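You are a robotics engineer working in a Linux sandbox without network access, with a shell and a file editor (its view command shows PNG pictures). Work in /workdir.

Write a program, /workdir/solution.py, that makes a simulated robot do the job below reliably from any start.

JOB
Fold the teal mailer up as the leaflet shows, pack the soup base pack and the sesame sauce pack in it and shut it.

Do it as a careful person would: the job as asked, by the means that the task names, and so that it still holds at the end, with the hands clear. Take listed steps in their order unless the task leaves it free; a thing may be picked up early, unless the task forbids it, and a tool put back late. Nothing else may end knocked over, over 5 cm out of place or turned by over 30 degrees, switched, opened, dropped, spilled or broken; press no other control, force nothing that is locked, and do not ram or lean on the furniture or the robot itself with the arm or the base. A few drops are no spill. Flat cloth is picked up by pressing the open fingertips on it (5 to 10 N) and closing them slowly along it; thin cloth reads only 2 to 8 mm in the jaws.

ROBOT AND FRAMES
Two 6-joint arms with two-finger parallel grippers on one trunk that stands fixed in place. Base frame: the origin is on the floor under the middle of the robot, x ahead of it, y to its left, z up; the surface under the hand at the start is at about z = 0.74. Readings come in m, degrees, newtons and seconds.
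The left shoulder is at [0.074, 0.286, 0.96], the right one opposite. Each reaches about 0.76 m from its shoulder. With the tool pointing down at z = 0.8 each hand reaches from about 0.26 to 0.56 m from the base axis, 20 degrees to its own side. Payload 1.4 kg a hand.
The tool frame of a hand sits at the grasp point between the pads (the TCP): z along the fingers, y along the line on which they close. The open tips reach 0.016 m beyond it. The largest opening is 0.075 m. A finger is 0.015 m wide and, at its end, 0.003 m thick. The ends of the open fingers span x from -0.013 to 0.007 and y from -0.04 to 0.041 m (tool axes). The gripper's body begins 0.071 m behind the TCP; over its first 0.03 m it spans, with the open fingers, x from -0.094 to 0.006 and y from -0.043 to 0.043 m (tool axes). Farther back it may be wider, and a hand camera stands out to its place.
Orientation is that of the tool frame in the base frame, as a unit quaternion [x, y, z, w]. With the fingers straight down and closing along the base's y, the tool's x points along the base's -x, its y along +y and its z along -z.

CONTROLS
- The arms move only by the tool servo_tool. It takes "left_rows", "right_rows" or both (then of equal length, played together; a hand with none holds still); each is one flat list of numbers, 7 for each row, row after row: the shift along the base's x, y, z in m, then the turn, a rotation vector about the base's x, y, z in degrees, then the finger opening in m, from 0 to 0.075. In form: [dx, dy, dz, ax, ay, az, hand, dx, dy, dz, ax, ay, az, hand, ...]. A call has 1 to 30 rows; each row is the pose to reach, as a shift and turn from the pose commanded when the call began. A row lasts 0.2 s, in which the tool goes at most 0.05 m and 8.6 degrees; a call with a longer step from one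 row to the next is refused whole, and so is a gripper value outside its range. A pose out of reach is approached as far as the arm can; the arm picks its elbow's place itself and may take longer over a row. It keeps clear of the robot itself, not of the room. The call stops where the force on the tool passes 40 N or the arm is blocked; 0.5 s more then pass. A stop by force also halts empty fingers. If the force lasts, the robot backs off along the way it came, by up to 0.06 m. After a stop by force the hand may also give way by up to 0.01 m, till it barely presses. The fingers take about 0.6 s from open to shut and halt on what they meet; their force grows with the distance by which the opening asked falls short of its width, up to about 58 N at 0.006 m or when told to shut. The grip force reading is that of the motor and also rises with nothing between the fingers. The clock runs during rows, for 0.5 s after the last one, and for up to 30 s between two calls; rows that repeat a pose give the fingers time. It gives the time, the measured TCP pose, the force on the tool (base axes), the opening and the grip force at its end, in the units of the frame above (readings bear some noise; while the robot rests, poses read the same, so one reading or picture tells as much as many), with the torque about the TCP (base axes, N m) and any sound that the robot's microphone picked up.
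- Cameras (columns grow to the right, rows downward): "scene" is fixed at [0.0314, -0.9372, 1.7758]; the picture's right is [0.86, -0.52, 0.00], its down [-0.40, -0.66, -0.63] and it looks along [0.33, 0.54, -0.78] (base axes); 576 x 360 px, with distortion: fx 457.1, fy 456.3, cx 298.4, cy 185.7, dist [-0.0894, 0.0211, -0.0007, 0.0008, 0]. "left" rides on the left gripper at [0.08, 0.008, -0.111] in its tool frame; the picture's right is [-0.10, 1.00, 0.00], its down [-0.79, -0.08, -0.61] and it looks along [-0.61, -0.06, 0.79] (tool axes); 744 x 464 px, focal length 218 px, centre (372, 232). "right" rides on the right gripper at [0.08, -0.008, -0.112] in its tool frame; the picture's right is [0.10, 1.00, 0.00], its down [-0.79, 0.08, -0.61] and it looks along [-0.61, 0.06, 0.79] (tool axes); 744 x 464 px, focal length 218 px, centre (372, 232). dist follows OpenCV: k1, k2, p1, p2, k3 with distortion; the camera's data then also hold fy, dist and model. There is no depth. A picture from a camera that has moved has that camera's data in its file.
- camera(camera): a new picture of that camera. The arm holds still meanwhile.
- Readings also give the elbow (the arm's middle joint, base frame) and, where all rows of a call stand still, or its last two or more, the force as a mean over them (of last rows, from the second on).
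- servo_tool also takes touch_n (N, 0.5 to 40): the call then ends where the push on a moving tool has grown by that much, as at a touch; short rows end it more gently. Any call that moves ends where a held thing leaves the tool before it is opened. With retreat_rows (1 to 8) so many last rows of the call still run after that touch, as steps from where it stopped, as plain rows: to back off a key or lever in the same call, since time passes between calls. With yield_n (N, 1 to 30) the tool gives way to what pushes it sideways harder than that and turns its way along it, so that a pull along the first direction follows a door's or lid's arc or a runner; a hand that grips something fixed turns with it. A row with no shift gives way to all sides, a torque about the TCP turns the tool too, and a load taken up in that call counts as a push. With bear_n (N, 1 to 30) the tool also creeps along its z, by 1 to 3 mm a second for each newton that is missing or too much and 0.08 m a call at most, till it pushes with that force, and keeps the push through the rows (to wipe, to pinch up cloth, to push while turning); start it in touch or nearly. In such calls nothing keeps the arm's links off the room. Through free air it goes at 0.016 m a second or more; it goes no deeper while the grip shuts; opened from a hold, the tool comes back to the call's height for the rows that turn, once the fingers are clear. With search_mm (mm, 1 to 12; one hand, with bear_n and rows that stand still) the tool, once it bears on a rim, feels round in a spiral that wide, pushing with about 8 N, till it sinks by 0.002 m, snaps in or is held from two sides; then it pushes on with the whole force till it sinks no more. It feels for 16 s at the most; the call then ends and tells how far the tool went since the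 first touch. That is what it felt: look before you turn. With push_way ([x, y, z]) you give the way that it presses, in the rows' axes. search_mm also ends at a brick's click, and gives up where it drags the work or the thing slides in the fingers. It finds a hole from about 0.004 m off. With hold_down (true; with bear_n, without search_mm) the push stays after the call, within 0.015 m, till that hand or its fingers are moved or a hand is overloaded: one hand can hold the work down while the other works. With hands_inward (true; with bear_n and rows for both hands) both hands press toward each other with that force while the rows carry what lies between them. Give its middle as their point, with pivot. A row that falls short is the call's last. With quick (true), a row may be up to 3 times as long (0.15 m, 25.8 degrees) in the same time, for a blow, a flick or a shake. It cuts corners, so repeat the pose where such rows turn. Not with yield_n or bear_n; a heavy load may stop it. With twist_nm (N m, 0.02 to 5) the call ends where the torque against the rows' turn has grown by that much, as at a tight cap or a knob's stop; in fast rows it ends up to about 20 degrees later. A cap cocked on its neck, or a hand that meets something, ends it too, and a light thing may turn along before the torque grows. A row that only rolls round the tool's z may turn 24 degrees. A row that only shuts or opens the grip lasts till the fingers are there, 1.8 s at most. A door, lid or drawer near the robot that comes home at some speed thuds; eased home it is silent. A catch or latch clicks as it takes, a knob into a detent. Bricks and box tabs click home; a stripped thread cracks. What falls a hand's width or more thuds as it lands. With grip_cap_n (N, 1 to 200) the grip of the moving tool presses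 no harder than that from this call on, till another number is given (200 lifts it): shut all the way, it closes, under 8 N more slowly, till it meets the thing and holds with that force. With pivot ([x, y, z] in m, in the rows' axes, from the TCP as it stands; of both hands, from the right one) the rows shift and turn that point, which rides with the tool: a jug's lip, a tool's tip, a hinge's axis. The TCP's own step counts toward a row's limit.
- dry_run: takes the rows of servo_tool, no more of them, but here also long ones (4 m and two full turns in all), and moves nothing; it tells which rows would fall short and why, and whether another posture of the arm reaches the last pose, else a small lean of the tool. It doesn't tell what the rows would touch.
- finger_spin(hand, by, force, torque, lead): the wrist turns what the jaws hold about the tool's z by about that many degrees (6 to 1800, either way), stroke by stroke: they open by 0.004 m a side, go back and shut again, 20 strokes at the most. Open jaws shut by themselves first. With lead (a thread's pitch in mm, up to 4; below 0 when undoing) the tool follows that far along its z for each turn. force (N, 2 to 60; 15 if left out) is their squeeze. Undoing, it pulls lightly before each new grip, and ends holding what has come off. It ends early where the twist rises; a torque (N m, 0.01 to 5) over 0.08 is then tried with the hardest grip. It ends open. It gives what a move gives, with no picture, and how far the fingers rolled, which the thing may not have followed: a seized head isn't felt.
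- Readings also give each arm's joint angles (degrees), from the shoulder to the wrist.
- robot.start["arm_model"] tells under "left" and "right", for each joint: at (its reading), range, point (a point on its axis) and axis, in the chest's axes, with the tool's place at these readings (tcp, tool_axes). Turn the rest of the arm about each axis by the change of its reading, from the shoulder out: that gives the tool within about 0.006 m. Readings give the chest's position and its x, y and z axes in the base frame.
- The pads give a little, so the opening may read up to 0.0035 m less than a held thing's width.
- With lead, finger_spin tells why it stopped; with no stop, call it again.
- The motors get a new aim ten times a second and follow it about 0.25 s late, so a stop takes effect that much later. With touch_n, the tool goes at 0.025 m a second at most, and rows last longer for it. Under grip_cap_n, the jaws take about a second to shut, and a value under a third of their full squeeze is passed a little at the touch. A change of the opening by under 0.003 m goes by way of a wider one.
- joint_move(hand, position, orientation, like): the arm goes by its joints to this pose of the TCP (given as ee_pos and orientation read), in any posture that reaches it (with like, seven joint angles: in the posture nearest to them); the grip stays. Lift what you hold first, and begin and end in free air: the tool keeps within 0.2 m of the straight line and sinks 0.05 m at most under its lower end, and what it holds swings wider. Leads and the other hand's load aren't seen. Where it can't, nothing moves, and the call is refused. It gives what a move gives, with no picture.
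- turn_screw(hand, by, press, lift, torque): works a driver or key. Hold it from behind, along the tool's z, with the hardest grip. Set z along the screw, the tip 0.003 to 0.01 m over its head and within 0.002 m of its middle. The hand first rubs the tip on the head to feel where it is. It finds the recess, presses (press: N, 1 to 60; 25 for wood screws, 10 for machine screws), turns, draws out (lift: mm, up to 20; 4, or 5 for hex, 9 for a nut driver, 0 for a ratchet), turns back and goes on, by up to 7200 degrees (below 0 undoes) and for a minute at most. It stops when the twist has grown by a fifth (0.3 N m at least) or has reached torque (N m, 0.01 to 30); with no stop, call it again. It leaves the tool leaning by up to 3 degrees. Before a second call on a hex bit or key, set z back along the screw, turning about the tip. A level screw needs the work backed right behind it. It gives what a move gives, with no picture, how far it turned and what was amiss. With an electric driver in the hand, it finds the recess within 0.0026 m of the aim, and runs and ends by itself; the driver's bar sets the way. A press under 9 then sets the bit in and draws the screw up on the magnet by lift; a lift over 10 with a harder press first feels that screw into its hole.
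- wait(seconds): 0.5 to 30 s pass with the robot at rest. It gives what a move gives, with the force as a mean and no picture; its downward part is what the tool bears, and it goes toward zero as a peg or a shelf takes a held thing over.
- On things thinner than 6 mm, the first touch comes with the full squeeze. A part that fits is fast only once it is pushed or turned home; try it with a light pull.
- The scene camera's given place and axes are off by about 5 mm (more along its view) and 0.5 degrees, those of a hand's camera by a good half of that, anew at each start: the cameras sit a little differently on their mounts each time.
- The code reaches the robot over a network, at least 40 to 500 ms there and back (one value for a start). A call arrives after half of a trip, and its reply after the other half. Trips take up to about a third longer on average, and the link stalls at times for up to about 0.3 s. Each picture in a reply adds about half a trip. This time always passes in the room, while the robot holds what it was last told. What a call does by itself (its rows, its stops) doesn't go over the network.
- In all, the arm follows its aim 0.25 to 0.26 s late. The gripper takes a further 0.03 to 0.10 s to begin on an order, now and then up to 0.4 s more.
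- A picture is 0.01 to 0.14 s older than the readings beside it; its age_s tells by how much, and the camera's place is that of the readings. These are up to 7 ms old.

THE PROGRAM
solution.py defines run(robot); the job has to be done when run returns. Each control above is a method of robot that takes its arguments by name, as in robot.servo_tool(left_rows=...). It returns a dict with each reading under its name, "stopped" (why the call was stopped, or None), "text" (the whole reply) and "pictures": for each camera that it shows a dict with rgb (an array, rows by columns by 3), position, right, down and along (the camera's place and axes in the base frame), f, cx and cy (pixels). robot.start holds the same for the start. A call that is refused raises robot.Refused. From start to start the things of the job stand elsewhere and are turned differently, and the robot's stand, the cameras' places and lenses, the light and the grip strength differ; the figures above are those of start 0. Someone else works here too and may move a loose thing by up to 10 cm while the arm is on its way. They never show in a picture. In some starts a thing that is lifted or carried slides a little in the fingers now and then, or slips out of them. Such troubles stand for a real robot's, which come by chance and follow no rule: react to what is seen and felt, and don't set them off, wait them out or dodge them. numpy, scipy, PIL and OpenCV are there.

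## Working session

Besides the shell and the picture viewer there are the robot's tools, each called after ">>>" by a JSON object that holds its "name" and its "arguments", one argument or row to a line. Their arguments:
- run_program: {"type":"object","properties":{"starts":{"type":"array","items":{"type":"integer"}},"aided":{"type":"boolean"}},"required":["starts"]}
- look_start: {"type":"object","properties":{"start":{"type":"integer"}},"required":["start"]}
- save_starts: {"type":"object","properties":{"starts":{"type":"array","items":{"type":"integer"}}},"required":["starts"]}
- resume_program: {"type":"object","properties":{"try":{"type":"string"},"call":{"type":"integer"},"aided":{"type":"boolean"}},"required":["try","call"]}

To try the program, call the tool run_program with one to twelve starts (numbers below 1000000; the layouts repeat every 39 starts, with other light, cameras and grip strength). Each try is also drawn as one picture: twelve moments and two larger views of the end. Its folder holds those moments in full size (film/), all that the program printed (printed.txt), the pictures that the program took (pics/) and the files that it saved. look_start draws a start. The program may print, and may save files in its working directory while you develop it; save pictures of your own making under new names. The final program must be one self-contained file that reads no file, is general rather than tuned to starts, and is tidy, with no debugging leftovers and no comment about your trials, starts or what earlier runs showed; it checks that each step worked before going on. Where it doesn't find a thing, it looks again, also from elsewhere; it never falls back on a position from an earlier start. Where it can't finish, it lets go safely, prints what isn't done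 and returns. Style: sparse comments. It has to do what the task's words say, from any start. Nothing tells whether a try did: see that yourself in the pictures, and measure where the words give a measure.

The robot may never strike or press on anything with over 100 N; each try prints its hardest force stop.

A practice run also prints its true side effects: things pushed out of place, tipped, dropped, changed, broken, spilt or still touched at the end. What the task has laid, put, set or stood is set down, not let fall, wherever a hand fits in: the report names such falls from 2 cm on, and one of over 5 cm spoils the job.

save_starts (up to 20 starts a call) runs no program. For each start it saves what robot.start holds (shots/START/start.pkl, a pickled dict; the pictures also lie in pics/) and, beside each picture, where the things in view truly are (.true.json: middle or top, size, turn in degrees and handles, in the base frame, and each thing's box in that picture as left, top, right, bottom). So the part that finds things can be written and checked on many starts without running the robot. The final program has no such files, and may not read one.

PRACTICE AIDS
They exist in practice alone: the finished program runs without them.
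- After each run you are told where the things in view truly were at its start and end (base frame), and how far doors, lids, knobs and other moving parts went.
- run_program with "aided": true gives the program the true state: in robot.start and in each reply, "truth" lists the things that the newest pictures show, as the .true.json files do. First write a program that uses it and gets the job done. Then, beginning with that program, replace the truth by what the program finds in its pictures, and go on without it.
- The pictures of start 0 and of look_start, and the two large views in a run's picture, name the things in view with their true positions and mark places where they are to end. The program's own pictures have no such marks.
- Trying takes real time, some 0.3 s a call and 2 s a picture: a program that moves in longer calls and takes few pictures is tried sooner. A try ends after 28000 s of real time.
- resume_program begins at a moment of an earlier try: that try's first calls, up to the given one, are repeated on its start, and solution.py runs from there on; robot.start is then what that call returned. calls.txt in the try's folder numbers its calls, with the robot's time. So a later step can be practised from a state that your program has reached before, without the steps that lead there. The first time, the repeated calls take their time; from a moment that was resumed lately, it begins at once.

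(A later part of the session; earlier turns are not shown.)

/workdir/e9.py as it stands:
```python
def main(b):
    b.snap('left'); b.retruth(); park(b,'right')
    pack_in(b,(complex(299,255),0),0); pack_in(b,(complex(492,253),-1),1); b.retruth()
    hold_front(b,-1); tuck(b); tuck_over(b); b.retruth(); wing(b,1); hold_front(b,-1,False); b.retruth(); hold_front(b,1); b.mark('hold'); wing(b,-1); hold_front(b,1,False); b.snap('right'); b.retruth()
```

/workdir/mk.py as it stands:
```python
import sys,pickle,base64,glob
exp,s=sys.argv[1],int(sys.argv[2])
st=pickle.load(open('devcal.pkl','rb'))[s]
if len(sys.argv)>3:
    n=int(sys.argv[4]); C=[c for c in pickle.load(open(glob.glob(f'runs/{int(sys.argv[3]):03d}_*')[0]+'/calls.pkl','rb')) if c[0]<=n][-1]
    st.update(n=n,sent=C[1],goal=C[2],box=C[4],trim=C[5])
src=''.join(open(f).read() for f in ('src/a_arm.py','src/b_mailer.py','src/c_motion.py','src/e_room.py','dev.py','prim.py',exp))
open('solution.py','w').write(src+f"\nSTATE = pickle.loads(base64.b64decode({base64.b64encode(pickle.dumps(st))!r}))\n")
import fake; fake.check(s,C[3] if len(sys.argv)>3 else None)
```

```bash
cd /workdir && sed -i 's/s\/ (lbe|lfe/s\/ (liw|riw)=(9[5-9]|10[01])\/\/g; s\/ (low|row)=(89|90)\/\/g; s\/ (lwt|rwt)=(7[89]|8[0-5])\/\/g; &/' ll && ./ll 2 4 6 7 10 11
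```

```text
## 0 call 250 box=[372,-39,741],-96,0
box [371.7 -39. ] -96.1
grip 51.6
259 in l: tip [-0.4 0.8 11. ] miss [-0.4 -2.2 0. ] F [-1.5 -0.7 3.5] o 52 | box=[372,-39,741],-96,0 bw=88 fw=83
## 1 call 262 packed box=[372,-39,741],-96,0 bw=88 fw=82
grip 51.9
271 in l: tip [-1. -1.4 26.5] miss [-1. -4.4 -1.5] F [2.6 1.2 -0.6] o 52 | box=[372,-39,741],-96,0 bw=88 fw=82
## 2 call 274 packed box=[372,-39,741],-96,0 bw=88 fw=82
box [372. -39.] -95.8
## 3 call 282 tuck box=[371,-39,741],-96,0 bw=88 fw=83
## 4 call 284 bent box=[371,-39,742],-96,0 bw=88 fw=83 l=2 tf=70
284 bent r: tip [51.1 23.1 170.1] miss [1.1 -2.1 0.4] F [0.4 -0.1 0.2] o 2 | box=[371,-39,742],-96,0 bw=88 fw=83 l=2 tf=70
## 5 call 287 free box=[371,-39,741],-96,0 bw=88 fw=83 tf=34
289 over 70 r: tip [32.5 50.6 166.1] miss [2.5 2.8 -8.2] F [1.1 -0.8 0.9] o 50 | box=[371,-39,742],-96,0 bw=91 fw=83 l=12 tf=38
290 over 110 r: tip [32.2 39.5 157.3] miss [2.2 0.6 6.9] F [0.9 0.5 7.9] o 36 | box=[371,-39,741],-96,0 bw=91 fw=83 l=17 tf=34
291 over 150 r: tip [32.5 35.9 156.4] miss [2.5 -10. 25.5] F [3.1 -2.4 14.6] o 21 | box=[371,-39,741],-96,0 bw=91 fw=83 l=15 tf=34
292 over 165 r: tip [32.4 50.1 159.5] miss [2.4 0.1 32.7] F [4.7 -1.8 15.7] o 13 | box=[371,-39,741],-96,0 bw=90 fw=83 l=6 tf=34
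## 6 call 295 free box=[371,-38,741],-96,0 bw=91 fw=83 l=4
box [371.1 -38.2] -96.2
298 wing 45 r: tip [106.5 57.3 117.7] miss [1.6 -1.7 -0.3] F [2. 2. -0.6] o 51 | box=[371,-38,744],-96,3 bw=91 fw=86 l=10 rlw=16
299 wing 90 r: tip [82.9 49.6 121.9] miss [3.4 6.3 4. ] F [7.1 5.1 -2.4] o 46 | box=[371,-38,746],-96,6 bw=91 fw=89 l=12 rlw=30
300 wing 120 r: tip [66. 48.7 122.2] miss [4.3 8.7 4.2] F [4.5 3.8 1.7] o 32 | box=[371,-37,747],-96,6 bw=91 fw=90 l=11 rlw=20
301 wing 150 r: tip [49.9 50.5 122.3] miss [1.9 4.5 4.4] F [3.8 1.1 0.9] o 21 | box=[370,-37,747],-96,6 fw=90 l=7 rlw=21 tf=33
## 7 call 302 over box=[370,-37,747],-96,6 fw=90 l=7 rlw=21 tf=33
## 8 call 305 free box=[367,-38,748],-98,7 bw=91 fw=91 l=9 rlw=15
box [366.7 -37.7] -97.4
314 wing 45 l: tip [-105.6 57.3 114.3] miss [-0.7 -1.6 -3.6] F [-1.6 2. 0.1] o 51 | box=[365,-37,743],-98,2 bw=91 fw=86 l=9 llw=16
315 wing 90 l: tip [-85.9 50. 120.1] miss [-6.4 6.7 2.1] F [-5.1 2.7 -1.3] o 46 | box=[364,-38,746],-98,5 bw=91 fw=89 l=9 llw=29
316 wing 120 l: tip [-65.5 48.6 122.8] miss [-3.8 8.6 4.9] F [-2.7 3.3 0.5] o 33 | box=[364,-38,747],-99,6 bw=91 fw=90 l=12 llw=19
317 wing 150 l: tip [-52.7 50.1 122.2] miss [-4.8 4.2 4.2] F [-1.9 0.9 1. ] o 20 | box=[364,-38,747],-99,6 fw=90 l=7 llw=20 tf=33
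## 9 call 318 over box=[364,-38,747],-99,6 fw=90 l=7 llw=20 tf=33
## 10 call 321 free box=[362,-35,741],-96,0 bw=91 fw=84 l=4 llw=12 rlw=14
## 11 call 324 box=[363,-35,741],-97,0 llw=12 rlw=14 tf=33
box [363. -35.] -96.6
```

View /workdir/v/a.png

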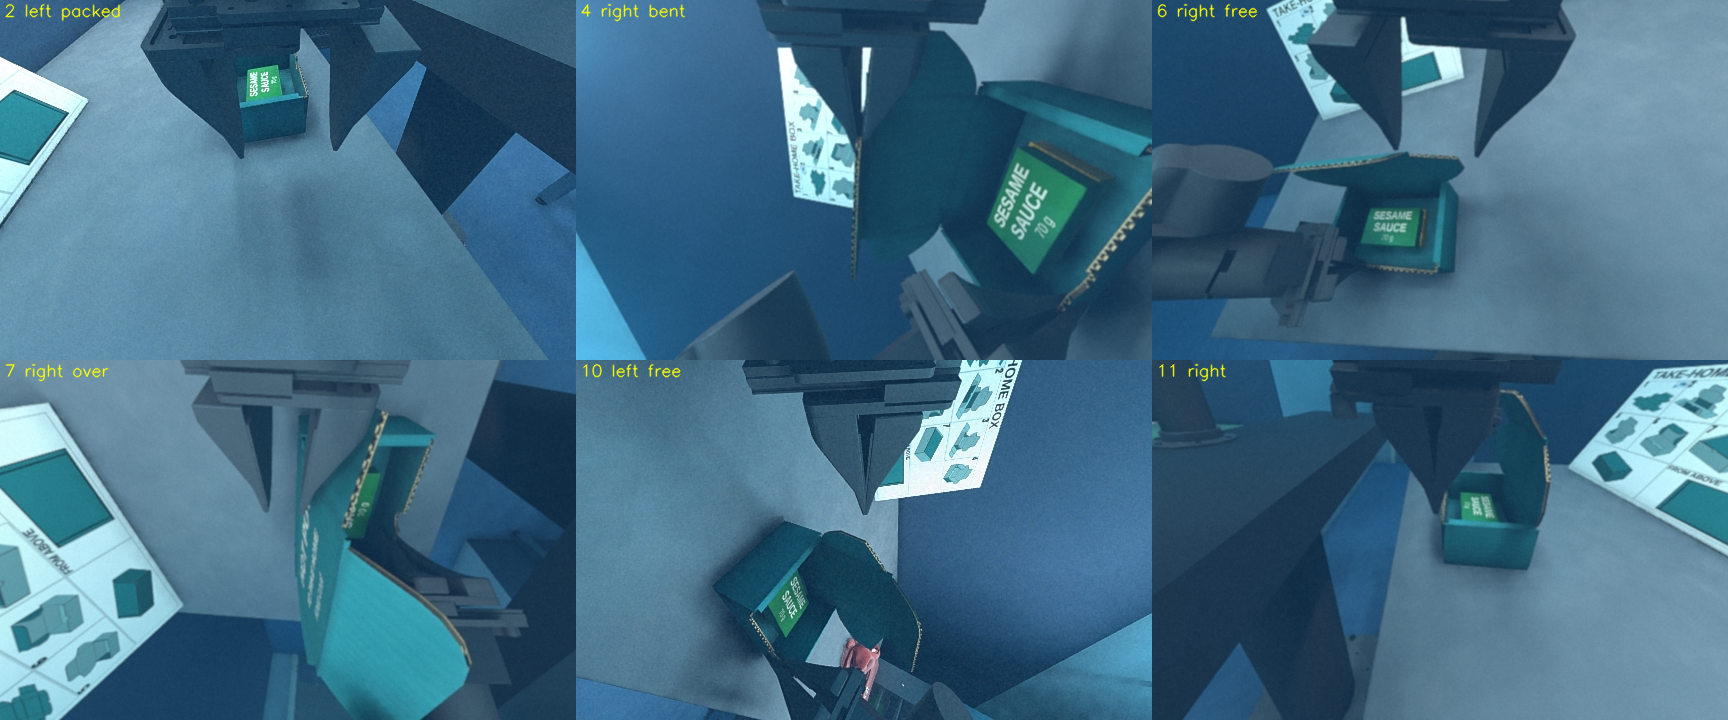

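```bash
cd /workdir && ls && wc -l src/*.py dev.py prim.py e9.py mk.py && cat src/a_arm.py src/b_mailer.py
```

```text
cal.pkl
dev.py
devcal.pkl
e4.py
e5.py
e6.py
e7.py
e8.py
e9.py
fake.py
fits.pkl
flat.py
half.npy
hits.pkl
kin.py
lib.py
ll
m1.py
m2.py
m3.py
m4.py
mk.py
mkcal.py
old
pics
prim.py
rd.py
runs
shots
show.py
solution.py
src
start0
tools.py
top.py
v
  163 src/a_arm.py
   60 src/b_mailer.py
   92 src/c_motion.py
  100 src/e_room.py
  112 dev.py
  215 prim.py
    4 e9.py
    9 mk.py
  755 total
"""Folds a roll-end mailer with two arms, packs two packs in it and shuts it.

Lengths are in mm and angles in degrees. The world frame is the base frame lowered to the table top.
The box frame sits under the middle of the box's floor: x to its right side, y toward its lid, z up.
"""
import re
from collections import namedtuple

import cv2
import numpy as np
from scipy.spatial.transform import Rotation

TABLE = np.array([0.0, 0.0, 740.0])
SIDE = {"left": 1, "right": -1}
DOWN = np.diag([-1.0, 1.0, -1.0])
WIDE = 75.0
TIP = np.array([1.5, 0.0, 16.0])
NO_FORCE = np.zeros(3)

# A pose of the tool, its opening, and the force and torque that the fingertips are to put on what they touch.
Pose = namedtuple("Pose", "p R opening force torque", defaults=(0.0, NO_FORCE, NO_FORCE))


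class Failed(Exception):
    """A step could not be done."""


def vec(*values):
    return np.array(values, float)


def unit(v):
    v = np.asarray(v, float)
    return v / (np.linalg.norm(v, axis=-1, keepdims=True) + 1e-12)


def sin(deg):
    return np.sin(np.radians(deg))


def cos(deg):
    return np.cos(np.radians(deg))


def heading(v):
    return float(np.degrees(np.arctan2(v[1], v[0])))


def wrap(deg, period=360.0):
    return (deg + period / 2) % period - period / 2


def rot(axis, deg):
    i, j = {"x": (1, 2), "y": (2, 0), "z": (0, 1)}[axis]
    R = np.eye(3)
    R[i, i] = R[j, j] = cos(deg)
    R[j, i] = sin(deg)
    R[i, j] = -R[j, i]
    return R


def turn(rotvec):
    return cv2.Rodrigues(np.radians(np.asarray(rotvec, float)))[0]


def rotvec(R):
    return Rotation.from_matrix(R).as_rotvec(degrees=True)


def blend(a, b, t):
    return Pose(*(x + t * (y - x) for x, y in zip(a, b)))._replace(R=turn(t * rotvec(b.R @ a.R.T)) @ a.R)


class Arm:
    """Kinematics of one arm, and the errors between its readings and its true pose."""

    LIMITS = vec((-148, 173), (-88, 118), (22, 175), (-88, 88), (2, 178), (-118, 118))
    UPPER, FORE, BEND, DROP = 264.0, np.hypot(245, 60), heading((245, 60)), 74.0
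    HAND = vec(44, 0, 166.3)
    STIFFNESS = vec(80, 80, 80, 10, 10, 10)
    MASSES = ((1, 1.47, (0, 0, 130)), (2, 0.98, (-54, 0, 122)), (3, 0.47, (6, 0, -57)),
              (4, 0.4, (0, 0, 0)), (5, 0.6, (-10, 0, -70)))
    SAG = vec(0.04, 0.04, 0.16, 0.35, 0.85, 0.85)
    # Spread of the errors: joint zeros, sag, the arm's seat (shift, tilt), the camera's seat (shift, turn).
    SPREAD = np.r_[2, 2, 2, 4, 2, 3, 0.04, 0.08, 0.2, 0.2, 6, 6, 5, 0.5, 0.7, 2, 2, 2, 0.2, 0.2, 0.2]

    def __init__(self, name):
        self.name, self.side = name, SIDE[name]
        self.seat = vec(60, 300 * self.side, 220)
        self.errors = np.zeros(len(self.SPREAD))
        self.mount = vec(80, 7.85 * self.side, -111.6), np.eye(3)

    def chain(self, q):
        s = self.side
        links = ((2, -s, 0, self.seat), (1, 1, 0, (20, 0, 0)), (1, 1, 0, (0, 0, self.UPPER)),
                 (1, 1, 180, (-60, 0, 245)), (0, s, 90, (0, 0, -self.DROP)), (2, s, 0, (0, 0, 0)))
        p, R, points, axes, frames = np.zeros(3), np.eye(3), [], [], []
        for angle, (axis, sign, zero, offset) in zip(q, links):
            p = p + R @ offset
            R = R @ rot("xyz"[axis], sign * (angle - zero))
            points.append(p)
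            axes.append(sign * R[:, axis])
            frames.append(R)
        R = R @ DOWN
        return p + R @ self.HAND, R, np.array(points), np.array(axes), frames

    def solve(self, p, R):
        """Joint angles at which the tool reads as this pose; the arm is stretched out if it is too far."""
        wrist = p - R @ self.HAND - self.seat
        swing = heading(wrist)
        M = rot("z", -swing) @ R @ DOWN
        pitch, roll = heading((M[2, 2], M[0, 2])), heading((M[1, 1], M[1, 0]))
        lean = -np.degrees(np.arcsin(np.clip(M[1, 2], -1, 1)))
        r = np.hypot(*wrist[:2]) - 20 + self.DROP * sin(pitch)
        z = wrist[2] + self.DROP * cos(pitch)
        c = np.clip((r * r + z * z - self.UPPER ** 2 - self.FORE ** 2) / (2 * self.UPPER * self.FORE), -1, 1)
        fold = np.degrees(np.arccos(c))
        shoulder = heading((z, r)) - heading((self.UPPER + self.FORE * c, self.FORE * sin(fold)))
        elbow = fold + self.BEND
        return vec(-self.side * swing, shoulder, elbow, 180 + pitch - shoulder - elbow,
                   90 + self.side * lean, self.side * roll)

    def slack(self, q):
        return min((q - self.LIMITS[:, 0]).min(), (self.LIMITS[:, 1] - q).min())

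    def torques(self, q, force, torque):
        p, R, points, axes, _ = self.chain(q)
        return np.cross(axes, p + R @ TIP - points) @ force / 1000 + axes @ torque

    def weight(self, q):
        _, _, points, axes, frames = self.chain(q)
        torques = np.zeros(6)
        for k, mass, centre in self.MASSES:
            arm = (points[k] + frames[k] @ centre - points)[:k + 1]
            torques[:k + 1] -= 0.00981 * mass * (axes[:k + 1, 0] * arm[:, 1] - axes[:k + 1, 1] * arm[:, 0])
        return torques

    def tool(self, q, push=None, errors=None):
        """True pose of the tool at these joint readings."""
        e = self.errors if errors is None else errors
        load = self.weight(q) - (self.torques(q, *push) if np.any(push) else 0)
        p, R = self.chain(q + e[:6] + (self.SAG + np.r_[0, e[6:10], 0]) * load)[:2]
        tilt = turn((e[13], e[14], 0))
        return self.seat + e[10:13] + tilt @ (p - self.seat), tilt @ R

    def camera(self, q, push=None, errors=None):
        e = self.errors if errors is None else errors
        p, R = self.tool(q, push, e)
        return p + R @ (self.mount[0] + e[15:18]), R @ turn(e[18:21]) @ self.mount[1]

    def joints(self, pose):
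        """Joint readings at which the tool truly has this pose."""
        p, R = pose.p, pose.R
        for _ in range(3):
            q = self.solve(p, R)
            (read_p, read_R), (true_p, true_R) = self.chain(q)[:2], self.tool(q, pose[3:])
            p, R = pose.p + read_p - true_p, pose.R @ true_R.T @ read_R
        return self.solve(p, R)

    def aim(self, pose):
        """Joint command that brings the soft arm to this pose while it pushes with the pose's force."""
        q = self.joints(pose)
        return q + np.degrees(self.torques(q, *pose[3:]) / self.STIFFNESS)


CARD = 3.0
WALL_Y, LID_Y, TUCK_Y, FRONT_EDGE = 51.5, 110.5, 210.0, -109.7
EAR_X, WING_X, WING_EDGE = 85.0, 77.0, 126.2
OUTER_X, TOP_X, INNER_X, FLAP_EDGE = 88.5, 147.4, 154.2, 209.7
Panel = namedtuple("Panel", "parent hinge outward outline")


def make_panels():
    """The panels of the flat blank, parents first. A name ends in + on the right side and in - on the left."""
    def both(half):
        return half + [(-x, y) for x, y in half[::-1] if x]

    middle = {
        "floor": (None, (0, 0), (0, 1), both([(OUTER_X, -WALL_Y), (OUTER_X, WALL_Y)])),
        "front": ("floor", (0, -WALL_Y), (0, -1), both([(0, -99), (5.5, -100.2), (9.1, -104.7), (10.4, FRONT_EDGE),
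                                                        (EAR_X, FRONT_EDGE), (EAR_X, -WALL_Y)])),
        "back": ("floor", (0, WALL_Y), (0, 1), both([(EAR_X, WALL_Y), (EAR_X, LID_Y)])),
        "lid": ("back", (0, LID_Y), (0, 1), both([(WING_X, LID_Y), (WING_X, TUCK_Y)])),
        "tuck": ("lid", (0, TUCK_Y), (0, 1), both([(72.4, TUCK_Y), (72.4, 240.7), (68.1, 252), (59.9, 259.2),
                                                   (51, 261.5)])),
    }
    ear = [(EAR_X, 54.5), (126.6, 54.8), (131.6, 57), (131.6, 92), (106.7, 106.4), (EAR_X, 107.8)]
    right = {
        "front ear": ("front", (EAR_X, 0), [(x, -y) for x, y in ear[::-1]]),
        "back ear": ("back", (EAR_X, 0), ear),
        "wing": ("lid", (WING_X, 0), [(WING_X, 112), (88.9, 114.6), (99.3, 120.6), (110.8, 131.7),
                                      (WING_EDGE, 153.1), (WING_EDGE, 185.2), (WING_X, 202.5)]),
        "outer": ("floor", (OUTER_X, 0), [(OUTER_X, -51.7), (TOP_X, -53), (TOP_X, 53), (OUTER_X, 51.7)]),
        "top": ("outer", (TOP_X, 0), [(TOP_X, -49), (INNER_X, -48.7), (INNER_X, 48.7), (TOP_X, 49)]),
        "inner": ("top", (INNER_X, 0), [(INNER_X, -48.7), (FLAP_EDGE, -46), (FLAP_EDGE, 46), (INNER_X, 48.7)]),
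    }
    panels = {name: Panel(parent, vec(*hinge, CARD / 2), vec(*outward, 0), vec(*outline))
              for name, (parent, hinge, outward, outline) in middle.items()}
    for s, mark in ((1, "+"), (-1, "-")):
        for name, (parent, hinge, outline) in right.items():
            panels[name + mark] = Panel(parent + mark * (parent in right), vec(s * hinge[0], 0, CARD / 2),
                                        vec(s, 0, 0), vec(*outline[::s]) * (s, 1))
    return panels


PANELS = make_panels()


def folded(angles):
    """For each panel, the rotation and shift that take it from the flat blank to its place in the box frame."""
    frames = {None: (np.eye(3), np.zeros(3))}
    for name, panel in PANELS.items():
        R, t = frames[panel.parent]
        x, y, _ = panel.outward * angles.get(name, 0.0)
        fold = rot("x", y) if y else rot("y", -x)
        frames[name] = R @ fold, t + R @ (panel.hinge - fold @ panel.hinge)
    return frames


def spot(name, point, angles):
    """Where a point of the flat blank lies once its panel is folded."""
    R, t = folded(angles)[name]
    return R @ point + t
```

```bash
cd /workdir && cat src/c_motion.py src/e_room.py dev.py
```

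```text
class Hands:
    """Moves both hands through true world poses."""

    def __init__(self, robot):
        self.robot, self.reply, self.carrying = robot, robot.start, False
        self.arms = {name: Arm(name) for name in SIDE}
        self.sent, self.goal, self.trim = {}, {}, {}
        for name in SIDE:
            self.forget(name, min(WIDE, self.opening(name)))

    def read(self, name):
        return (1000 * np.array(self.reply[name + "_ee_pos"]) - TABLE,
                Rotation.from_quat(self.reply[name + "_orientation"]).as_matrix())

    def angles(self, name):
        return np.delete(np.array(self.reply[name + "_joint angles"], float), 2)

    def opening(self, name):
        return 1000 * self.reply[name + "_opening"]

    def pose(self, name):
        push = self.goal[name][3:]
        return Pose(*self.arms[name].tool(self.angles(name), push), self.opening(name), *push)

    def forget(self, name, opening):
        """Takes the pose that the hand has as the commanded one."""
        self.sent[name] = self.read(name)
        self.goal[name] = Pose(*self.arms[name].tool(self.angles(name)), opening)
        self.trim[name] = np.zeros(3)

    def plan(self, paths, step, spin):
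        """Splits the hands' paths, waypoint by waypoint, into an equal number of short steps."""
        plans = {name: [self.goal[name]] for name in paths}
        for k in range(max(map(len, paths.values()))):
            legs = {name: (plans[name][-1], path[min(k, len(path) - 1)]) for name, path in paths.items()}
            count = int(np.ceil(max(max(np.linalg.norm(b.p - a.p) / step, np.linalg.norm(rotvec(b.R @ a.R.T)) / spin,
                                        np.linalg.norm(b.force - a.force) / 2 + np.linalg.norm(b.torque - a.torque) / 0.3, 1) for a, b in legs.values())))
            for name, (a, b) in legs.items():
                plans[name] += [blend(a, b, (i + 1) / count) for i in range(count)]
        return {name: plan[1:] for name, plan in plans.items()}

    def move(self, left=None, right=None, step=30.0, spin=7.0, rest=0, **options):
        """Plays a pose or a list of poses for each hand. Returns False if the robot stopped early."""
        paths = {name: [path] if isinstance(path, Pose) else path
                 for name, path in (("left", left), ("right", right)) if path is not None}
        rows = {}
        for name, plan in self.plan(paths, step, spin).items():
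            arm, rows[name] = self.arms[name], []
            for pose in plan + plan[-1:] * rest:
                q = arm.aim(pose._replace(p=pose.p + self.trim[name]))
                if arm.slack(q) < 0:
                    raise Failed(f"the {name} hand cannot reach {np.round(pose.p)} {np.round(q)}")
                rows[name].append((*arm.chain(q)[:2], pose))
        while any(rows.values()):
            if not self.send({name: todo[:30] for name, todo in rows.items()}, options):
                gave_way = re.search(r"row (\d+).*held thing left", self.reply["text"])
                if not gave_way or self.carrying:
                    return False
                rest_of = {name: [row[2] for row in todo[int(gave_way[1]) - 1:]] for name, todo in rows.items()}
                return self.move(**rest_of, step=step, spin=spin, **options)
            rows = {name: todo[30:] for name, todo in rows.items()}
        return True

    def send(self, batch, options):
        flat = {}
        for name, rows in batch.items():
            p0, R0 = self.sent[name]
            flat[name + "_rows"] = [float(x) for p, R, pose in rows for x in
                                    (*(p - p0) / 1000, *rotvec(R @ R0.T), np.clip(pose.opening, 0, WIDE) / 1000)]
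        self.reply = self.robot.servo_tool(**flat, **options)
        stopped = bool(self.reply["stopped"]) or "out of reach" in self.reply["text"]
        for name, rows in batch.items():
            self.sent[name], self.goal[name] = rows[-1][:2], rows[-1][2]
            if stopped:
                self.forget(name, self.goal[name].opening)
        return not stopped

    def miss(self, name):
        pose, goal = self.pose(name), self.goal[name]
        return pose.p + pose.R @ TIP - goal.p - goal.R @ TIP

    def settle(self, *names, within=1.0, tries=3):
        """Works off what the joints' friction leaves of a move through free air."""
        for _ in range(tries):
            off = [name for name in names if np.linalg.norm(self.miss(name)) > within]
            if not off:
                break
            for name in off:
                self.trim[name] = np.clip(self.trim[name] - 0.9 * self.miss(name), -6, 6)
            self.move(**{name: self.goal[name] for name in off})


class Floorplan:
    """Maps of the table, indexed by points given as complex numbers x + iy."""

    CELL, ORIGIN, SHAPE = 5.0, complex(0, -800), (200, 280)

    def __init__(self, table, clutter):
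        self.on_table, self.clear = self.distance(~table), self.distance(clutter)

    @classmethod
    def cells(cls):
        i, j = np.indices(cls.SHAPE)
        return cls.ORIGIN + cls.CELL * (i + 1j * j)

    @classmethod
    def distance(cls, mask):
        return cls.CELL * np.minimum(cv2.distanceTransform((~mask).astype(np.uint8), cv2.DIST_L2, 5), 1000)

    @classmethod
    def cover(cls, polygons):
        mask = np.zeros(cls.SHAPE, np.uint8)
        for polygon in polygons:
            z = (np.asarray(polygon) - cls.ORIGIN) / cls.CELL
            cv2.fillPoly(mask, [np.c_[z.imag, z.real].round().astype(np.int32)], 1)
        return mask > 0

    @classmethod
    def read(cls, grid, z):
        z = (np.asarray(z) - cls.ORIGIN) / cls.CELL + (0.5 + 0.5j)
        return grid[np.clip(z.real.astype(int), 0, cls.SHAPE[0] - 1), np.clip(z.imag.astype(int), 0, cls.SHAPE[1] - 1)]


def spin(deg):
    return np.exp(1j * np.radians(deg))


def reach(z):
    """Distance of table points from the seat of the nearer arm."""
    return np.hypot(z.real - 60, np.abs(z.imag) - 300)


class Shoves:
    """Plans how a fingertip on the table slides the flat blank about by pushing square against its edges."""

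    HUB, GYRATION, FINGER, RUN_UP = 45j, 135.0, 5.0, 17.0
    RIGHT_EDGES = ((192 + 47j, 1j), (192 - 47j, -1j), (209.7 + 34j, 1), (209.7 - 30j, 1), (24 - 109.7j, -1j),
                   (75 - 109.7j, -1j), (5 + 261.5j, 1j), (38 + 261.5j, 1j), (72.4 + 228j, 1), (126.2 + 170j, 1),
                   (131.6 - 78j, 1), (131.6 + 78j, 1))
    RIGHT_HULL = (210 + 46j, 210, 210 - 46j, 170 - 50j, 132 - 92j, 107 - 107j, 40 - 110j, 170 + 50j, 132 + 92j,
                  126 + 153j, 126 + 185j, 70 + 248j, 51 + 262j, 15 + 262j)

    def __init__(self, plan, packs=()):
        edges = [*self.RIGHT_EDGES, *((-np.conj(p), -np.conj(n)) for p, n in self.RIGHT_EDGES)]
        self.moves = [self.slide(p, n, length) for p, n in edges for length in (10, 22, 45, 80, 130)]
        self.hull = np.r_[self.RIGHT_HULL, -np.conj(self.RIGHT_HULL)]
        cells, from_packs = plan.cells(), plan.distance(plan.cover(packs))
        self.room = np.minimum(plan.clear, from_packs) - 12
        self.room = np.minimum(self.room, cells.real - 130)
        self.footing = plan.on_table - 50
        self.finger_fits = ((plan.on_table > 12) & (plan.clear > 55) & (from_packs > 25) & (cells.real > 215)
                            & (reach(cells) < 540) & (reach(cells) > 190))

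    @classmethod
    def slide(cls, point, normal, length):
        """The blank's shift and turn, and the finger's track, in five stages of one push (box frame)."""
        arm = point - cls.HUB
        rate = (np.conj(arm) * -normal).imag / cls.GYRATION ** 2
        turns = np.exp(1j * rate * np.linspace(0, length, 5) / abs(1j * rate * arm - normal))
        shifts = cls.HUB * (1 - turns) - normal * (turns - 1) / (1j * rate)
        return shifts, turns, np.r_[point + cls.RUN_UP * normal, shifts + turns * (point + cls.FINGER * normal)]

    def margin(self, z, e):
        room = Floorplan.read(self.room, z[..., None] + e[..., None] * self.hull).min(-1)
        return np.minimum(room, Floorplan.read(self.footing, z + e * self.HUB))

    @staticmethod
    def error(z, e, goal):
        return np.hypot(np.abs(z - goal[0]) / 14, np.angle(e / goal[1], deg=True) / 5)

    def search(self, start, goal, width=250):
        """A short list of (place, turn, move) that brings the blank from start to goal, or as near as found."""
        shifts, turns, tracks = map(np.array, zip(*self.moves))
        z, e, routes = np.array([start[0]]), np.array([start[1]]), [[]]
        best = float(self.error(*start, goal)), []
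        while best[0] > 0.7 and routes and len(routes[0]) < 16:
            fits = Floorplan.read(self.finger_fits, z[:, None, None] + e[:, None, None] * tracks).all(-1)
            i, k = np.nonzero(fits)
            zs, es = z[i, None] + e[i, None] * shifts[k, 1:], e[i, None] * turns[k, 1:]
            free = self.margin(zs, es).min(-1) >= np.minimum(self.margin(z, e), 0)[i]
            i, k, zs, es = i[free], k[free], zs[free, -1], es[free, -1]
            errors = self.error(zs, es, goal)
            order = np.argsort(errors)
            kind = np.round(zs / 20) + 1000 * np.round(np.angle(es, deg=True) / 8)
            keep = order[np.sort(np.unique(kind[order], return_index=True)[1])[:width]]
            routes = [routes[i[n]] + [(z[i[n]], e[i[n]], self.moves[k[n]])] for n in keep]
            z, e = zs[keep], es[keep]
            if routes and errors[keep[0]] < best[0] - 0.2:
                best = errors[keep[0]], routes[0]
        return best[1]


import base64, pickle, traceback, zlib
np.set_printoptions(suppress=True, precision=1, linewidth=200)
LOG, CALLS = [], []
def say(*a, **k): print(*a, **k, file=open('log.txt', 'a'))
def brief(r):
    out = []
    for t in r.get('truth') or []:
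        n = ''.join(w[0] for w in t['name'].split()[2:])
        if 'now' in t and abs(t['now']) > 1.6: out.append(f"{n}={t['now']:.0f}")
        if t['name'] == 'teal mailer': out.append(f" box={[int(round(1000*x)) for x in t['centre']]},{t['yaw']:.0f},{t['tilt']}".replace(', ', ','))
    return ' '.join(sorted(out))
class Spy:
    def __init__(s, robot): s.r = robot; s.start = robot.start; s.Refused = robot.Refused; s.last = robot.start; s.n = STATE.get('n', 0)
    def __getattr__(s, name):
        def call(**kw):
            r = getattr(s.r, name)(**kw); s.n += 1
            if name == 'camera': LOG.append(['', kw['camera'], r, s.last, s.n])
            elif name != 'dry_run':
                s.last = r
                extra = [l for l in r['text'].split('\n') if not l.startswith(('time', 'left_', 'right_', 'chest', 'stops so far', 'left joints', 'right joints'))]
                if extra: say('  !!', s.n, extra)
            return r
        return call
class Dev(Hands):
    def send(s, batch, options):
        if type(s.robot.r).__name__ == 'Fake': audit(s, batch)
        ok = Hands.send(s, batch, options)
        CALLS.append((s.robot.n, dict(s.sent), {k: tuple(v) for k, v in s.goal.items()}, {k: v for k, v in s.reply.items() if k not in ('text', 'pictures')}, (*s.C[:2], heading(s.B[:, 0])), dict(s.trim)))
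        if not ok and not options and 'held thing' not in s.reply['text']: raise Failed('stopped')
        return ok
    def tell(s, tag, *names):
        out = []
        for h in names:
            P = s.pose(h); out.append(f"{h[0]}: tip {s.local(P.p + P.R @ TIP)} miss {s.B.T @ s.miss(h)} F {s.B.T @ np.array(s.reply[h + '_wrist_force'])} o {P.opening:.0f}")
        say(s.robot.n, tag, *out, '|', brief(s.reply))
    def snap(s, c, tag=''):
        r = s.robot.camera(camera=c); s.reply = {**s.reply, 'truth': r.get('truth')}; LOG[-1][0] = tag; say('##', len(LOG) - 1, 'call', s.robot.n, tag, brief(r))
    def place(s, box): s.C = vec(*box[:2], 0); s.B = rot('z', box[2])
    def retruth(s):
        if not s.reply.get('truth') or type(s.robot.r).__name__ == 'Fake': return
        T = {t['name']: t for t in s.reply['truth']}; m = T['teal mailer']; A = [(0, 0)]; Bb = [m['centre'][:2]]
        for n, xy in (('back wall', (0, 51.5)), ('front wall', (0, -51.5)), ('left outer wall', (-88.5, 0)), ('right outer wall', (88.5, 0))):
            if 'teal mailer ' + n in T: A.append(xy); Bb.append(T['teal mailer ' + n]['pivot'][:2])
        a = np.array(A) @ [1, 1j]; c = np.array(Bb) @ [1000, 1000j]
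        z = ((c - c.mean()) * np.conj(a - a.mean())).sum() + 3300 * np.exp(1j * np.radians(m['yaw'])); z /= abs(z); o = c.mean() - z * a.mean()
        s.place((o.real, o.imag, np.degrees(np.angle(z)))); say('box', s.C[:2], round(np.degrees(np.angle(z)), 1))
        CALLS.append((s.robot.n, dict(s.sent), {k: tuple(v) for k, v in s.goal.items()}, {k: v for k, v in s.reply.items() if k not in ('text', 'pictures')}, (*s.C[:2], heading(s.B[:, 0])), dict(s.trim)))
    def local(s, p): return s.B.T @ (p - s.C)
    def at(s, tip, R, o=0.0, f=0, force=NO_FORCE, torque=NO_FORCE):
        R = s.B @ R
        return Pose(s.C + s.B @ vec(*tip) - R @ (TIP + vec(0, f * (o / 2 + 1.5), 0)), R, o, s.B @ vec(*force), s.B @ vec(*torque))
def facing(along, camera):
    z = unit(along); y = unit(np.cross(z, camera)); return np.array([np.cross(y, z), y, z]).T
def run(robot):
    robot = Spy(robot)
    try:
        if 'left_ee_pos' not in robot.start: robot.start = robot.wait(seconds=0.5)
        b = Dev(robot)
        for h in SIDE: b.arms[h].errors, b.arms[h].mount = STATE[h]; b.forget(h, min(WIDE, b.opening(h)))
        b.place(STATE['box'])
        if 'sent' in STATE: b.sent = STATE['sent']; b.trim = STATE['trim']; b.goal = {k: Pose(*v) for k, v in STATE['goal'].items()}
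        main(b)
    except Exception: say('EXC', *[l.strip()[:170] for l in traceback.format_exc().split('\n')[4:] if l.strip(' ~^')][-7:] if type(robot.r).__name__ == 'Fake' or 'stopped' not in traceback.format_exc() else ['stopped'], sep='\n')
    finally: pickle.dump(LOG, open('log.pkl', 'wb')); pickle.dump(CALLS, open('calls.pkl', 'wb'))
def cloud(P, side):
    F = []
    for u in np.arange(0, 76, 5.0):
        w = np.interp(u, (0, 13, 26, 39, 50, 57, 64), (11, 21.5, 34, 48, 62, 77, 100)); t = np.interp(u, (0, 26, 45, 66), (3, 6.5, 15, 22))
        F += [(x, s * (P.opening / 2 + y), 16 - u) for x in np.linspace(7, 7 - w, 2 + int(w / 15)) for y in (0, t) for s in (1, -1)]
    Bd = [(x, y, z) for x in np.linspace(6, -94, 6) for y in np.linspace(-45, 45, 5) for z in (-60, -85)]
    Bd += [(-44 + 32 * cos(a), 32 * sin(a), z) for a in range(0, 360, 45) for z in range(-100, -201, -20)]
    Cm = [(88 + x, 8 * side + y, -122 + z) for x in (-22, 22) for y in (-22, 22) for z in (-22, 22)] + [(x, 0, -120) for x in (0, 20, 40, 60)]
    return [P.p + np.array(X, float) @ P.R.T for X in (F, Bd, Cm)]
def audit(s, batch):
    from scipy.spatial.distance import cdist
    A = s.__dict__.setdefault('A', {})
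    def low(k, v): A[k] = min(A.get(k, 999), v)
    for i in range(len(next(iter(batch.values())))):
        C = {}; K = {}
        for h in SIDE:
            P = batch[h][i][2] if h in batch else s.goal[h]; C[h] = cloud(P, SIDE[h])
            K[h] = [balls(s.arms[h], q, P.opening) for q in (s.arms[h].aim(P), s.arms[h].solve(P.p, P.R))]
            if h in batch:
                q = s.arms[h].solve(*batch[h][i][:2]); low(h[0] + 'off', -np.linalg.norm(batch[h][i][0] - s.arms[h].chain(s.arms[h].joints(P))[0])); low(h[0] + 'slack', s.arms[h].slack(q)); low(h[0] + 'body', C[h][1][:, 2].min()); low(h[0] + 'cam', C[h][2][:, 2].min())
                
                for X, r in K[h]: low(h[0] + 'x', (X[:, 0] - r)[X[:, 2] - r < 135].min(initial=999))
                X, r = K[h][1]; low(h[0] + 'body', (X[:, 2] - r)[r > 0].min())
                for k, v in panel_gap((X - s.C) @ s.B, getattr(s, 'folds', {}), getattr(s, 'watch', ()), r).items():
                    if v < 15: low(h[0] + ':' + k, v)
        for n, (X, rx), (Y, ry) in zip(('gapc', 'gap'), K['left'], K['right']): 
            D = cdist(X, Y) - rx[:, None] - ry; i_, j_ = np.unravel_index(D.argmin(), D.shape)
            if D.min() < A.get(n, 999): s.__dict__.setdefault('Apair', {})[n] = (s.local(X[i_]).round(), rx[i_], s.local(Y[j_]).round(), ry[j_])
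            low(n, D.min())
def balls(arm, q, o):
    p, R, P, _, Fr = arm.chain(q); X = np.concatenate(cloud(Pose(p, R, o), arm.side)); seg = lambda a, b: np.linspace(a, b, 10)
    Wr = P[3] + vec((67, 0, -83), (62, 0, -50), (0, 0, -6), (0, 0, -74)) @ Fr[3].T
    return np.r_[X, Wr, seg(P[2] + Fr[2] @ (-60, 0, 40), P[3]), seg(P[1], P[2])], np.r_[np.zeros(len(X)), 28, 28, 50, 42, [35] * 20]
def mark(s, tag):
    if s.__dict__.get('A', {}).get('gapc', 99) < 15: say('~   pair', *s.Apair['gapc'])
    if 'A' in s.__dict__: say('~', tag, *[f'{k}={v:.0f}' for k, v in sorted(s.__dict__.pop('A', {}).items())])
Dev.mark = mark
def panel_gap(X, angles, names, r=0):
    F = folded(angles); out = {}
    for n in names:
        R, t = F[n]; Q = (X - t) @ R; poly = PANELS[n].outline.astype(np.float32)
        a = poly; e = np.roll(a, -1, 0) - a; d = Q[:, None, :2] - a
        u = np.clip((d * e).sum(2) / (e * e).sum(1), 0, 1); edge = np.linalg.norm(d - u[..., None] * e, axis=2).min(1)
        edge[(e[:, 0] * d[..., 1] - e[:, 1] * d[..., 0] > 0).all(1)] = 0
        out[n] = (np.hypot(edge, Q[:, 2] - 1.5) - r).min() - 1.5
    return out
```

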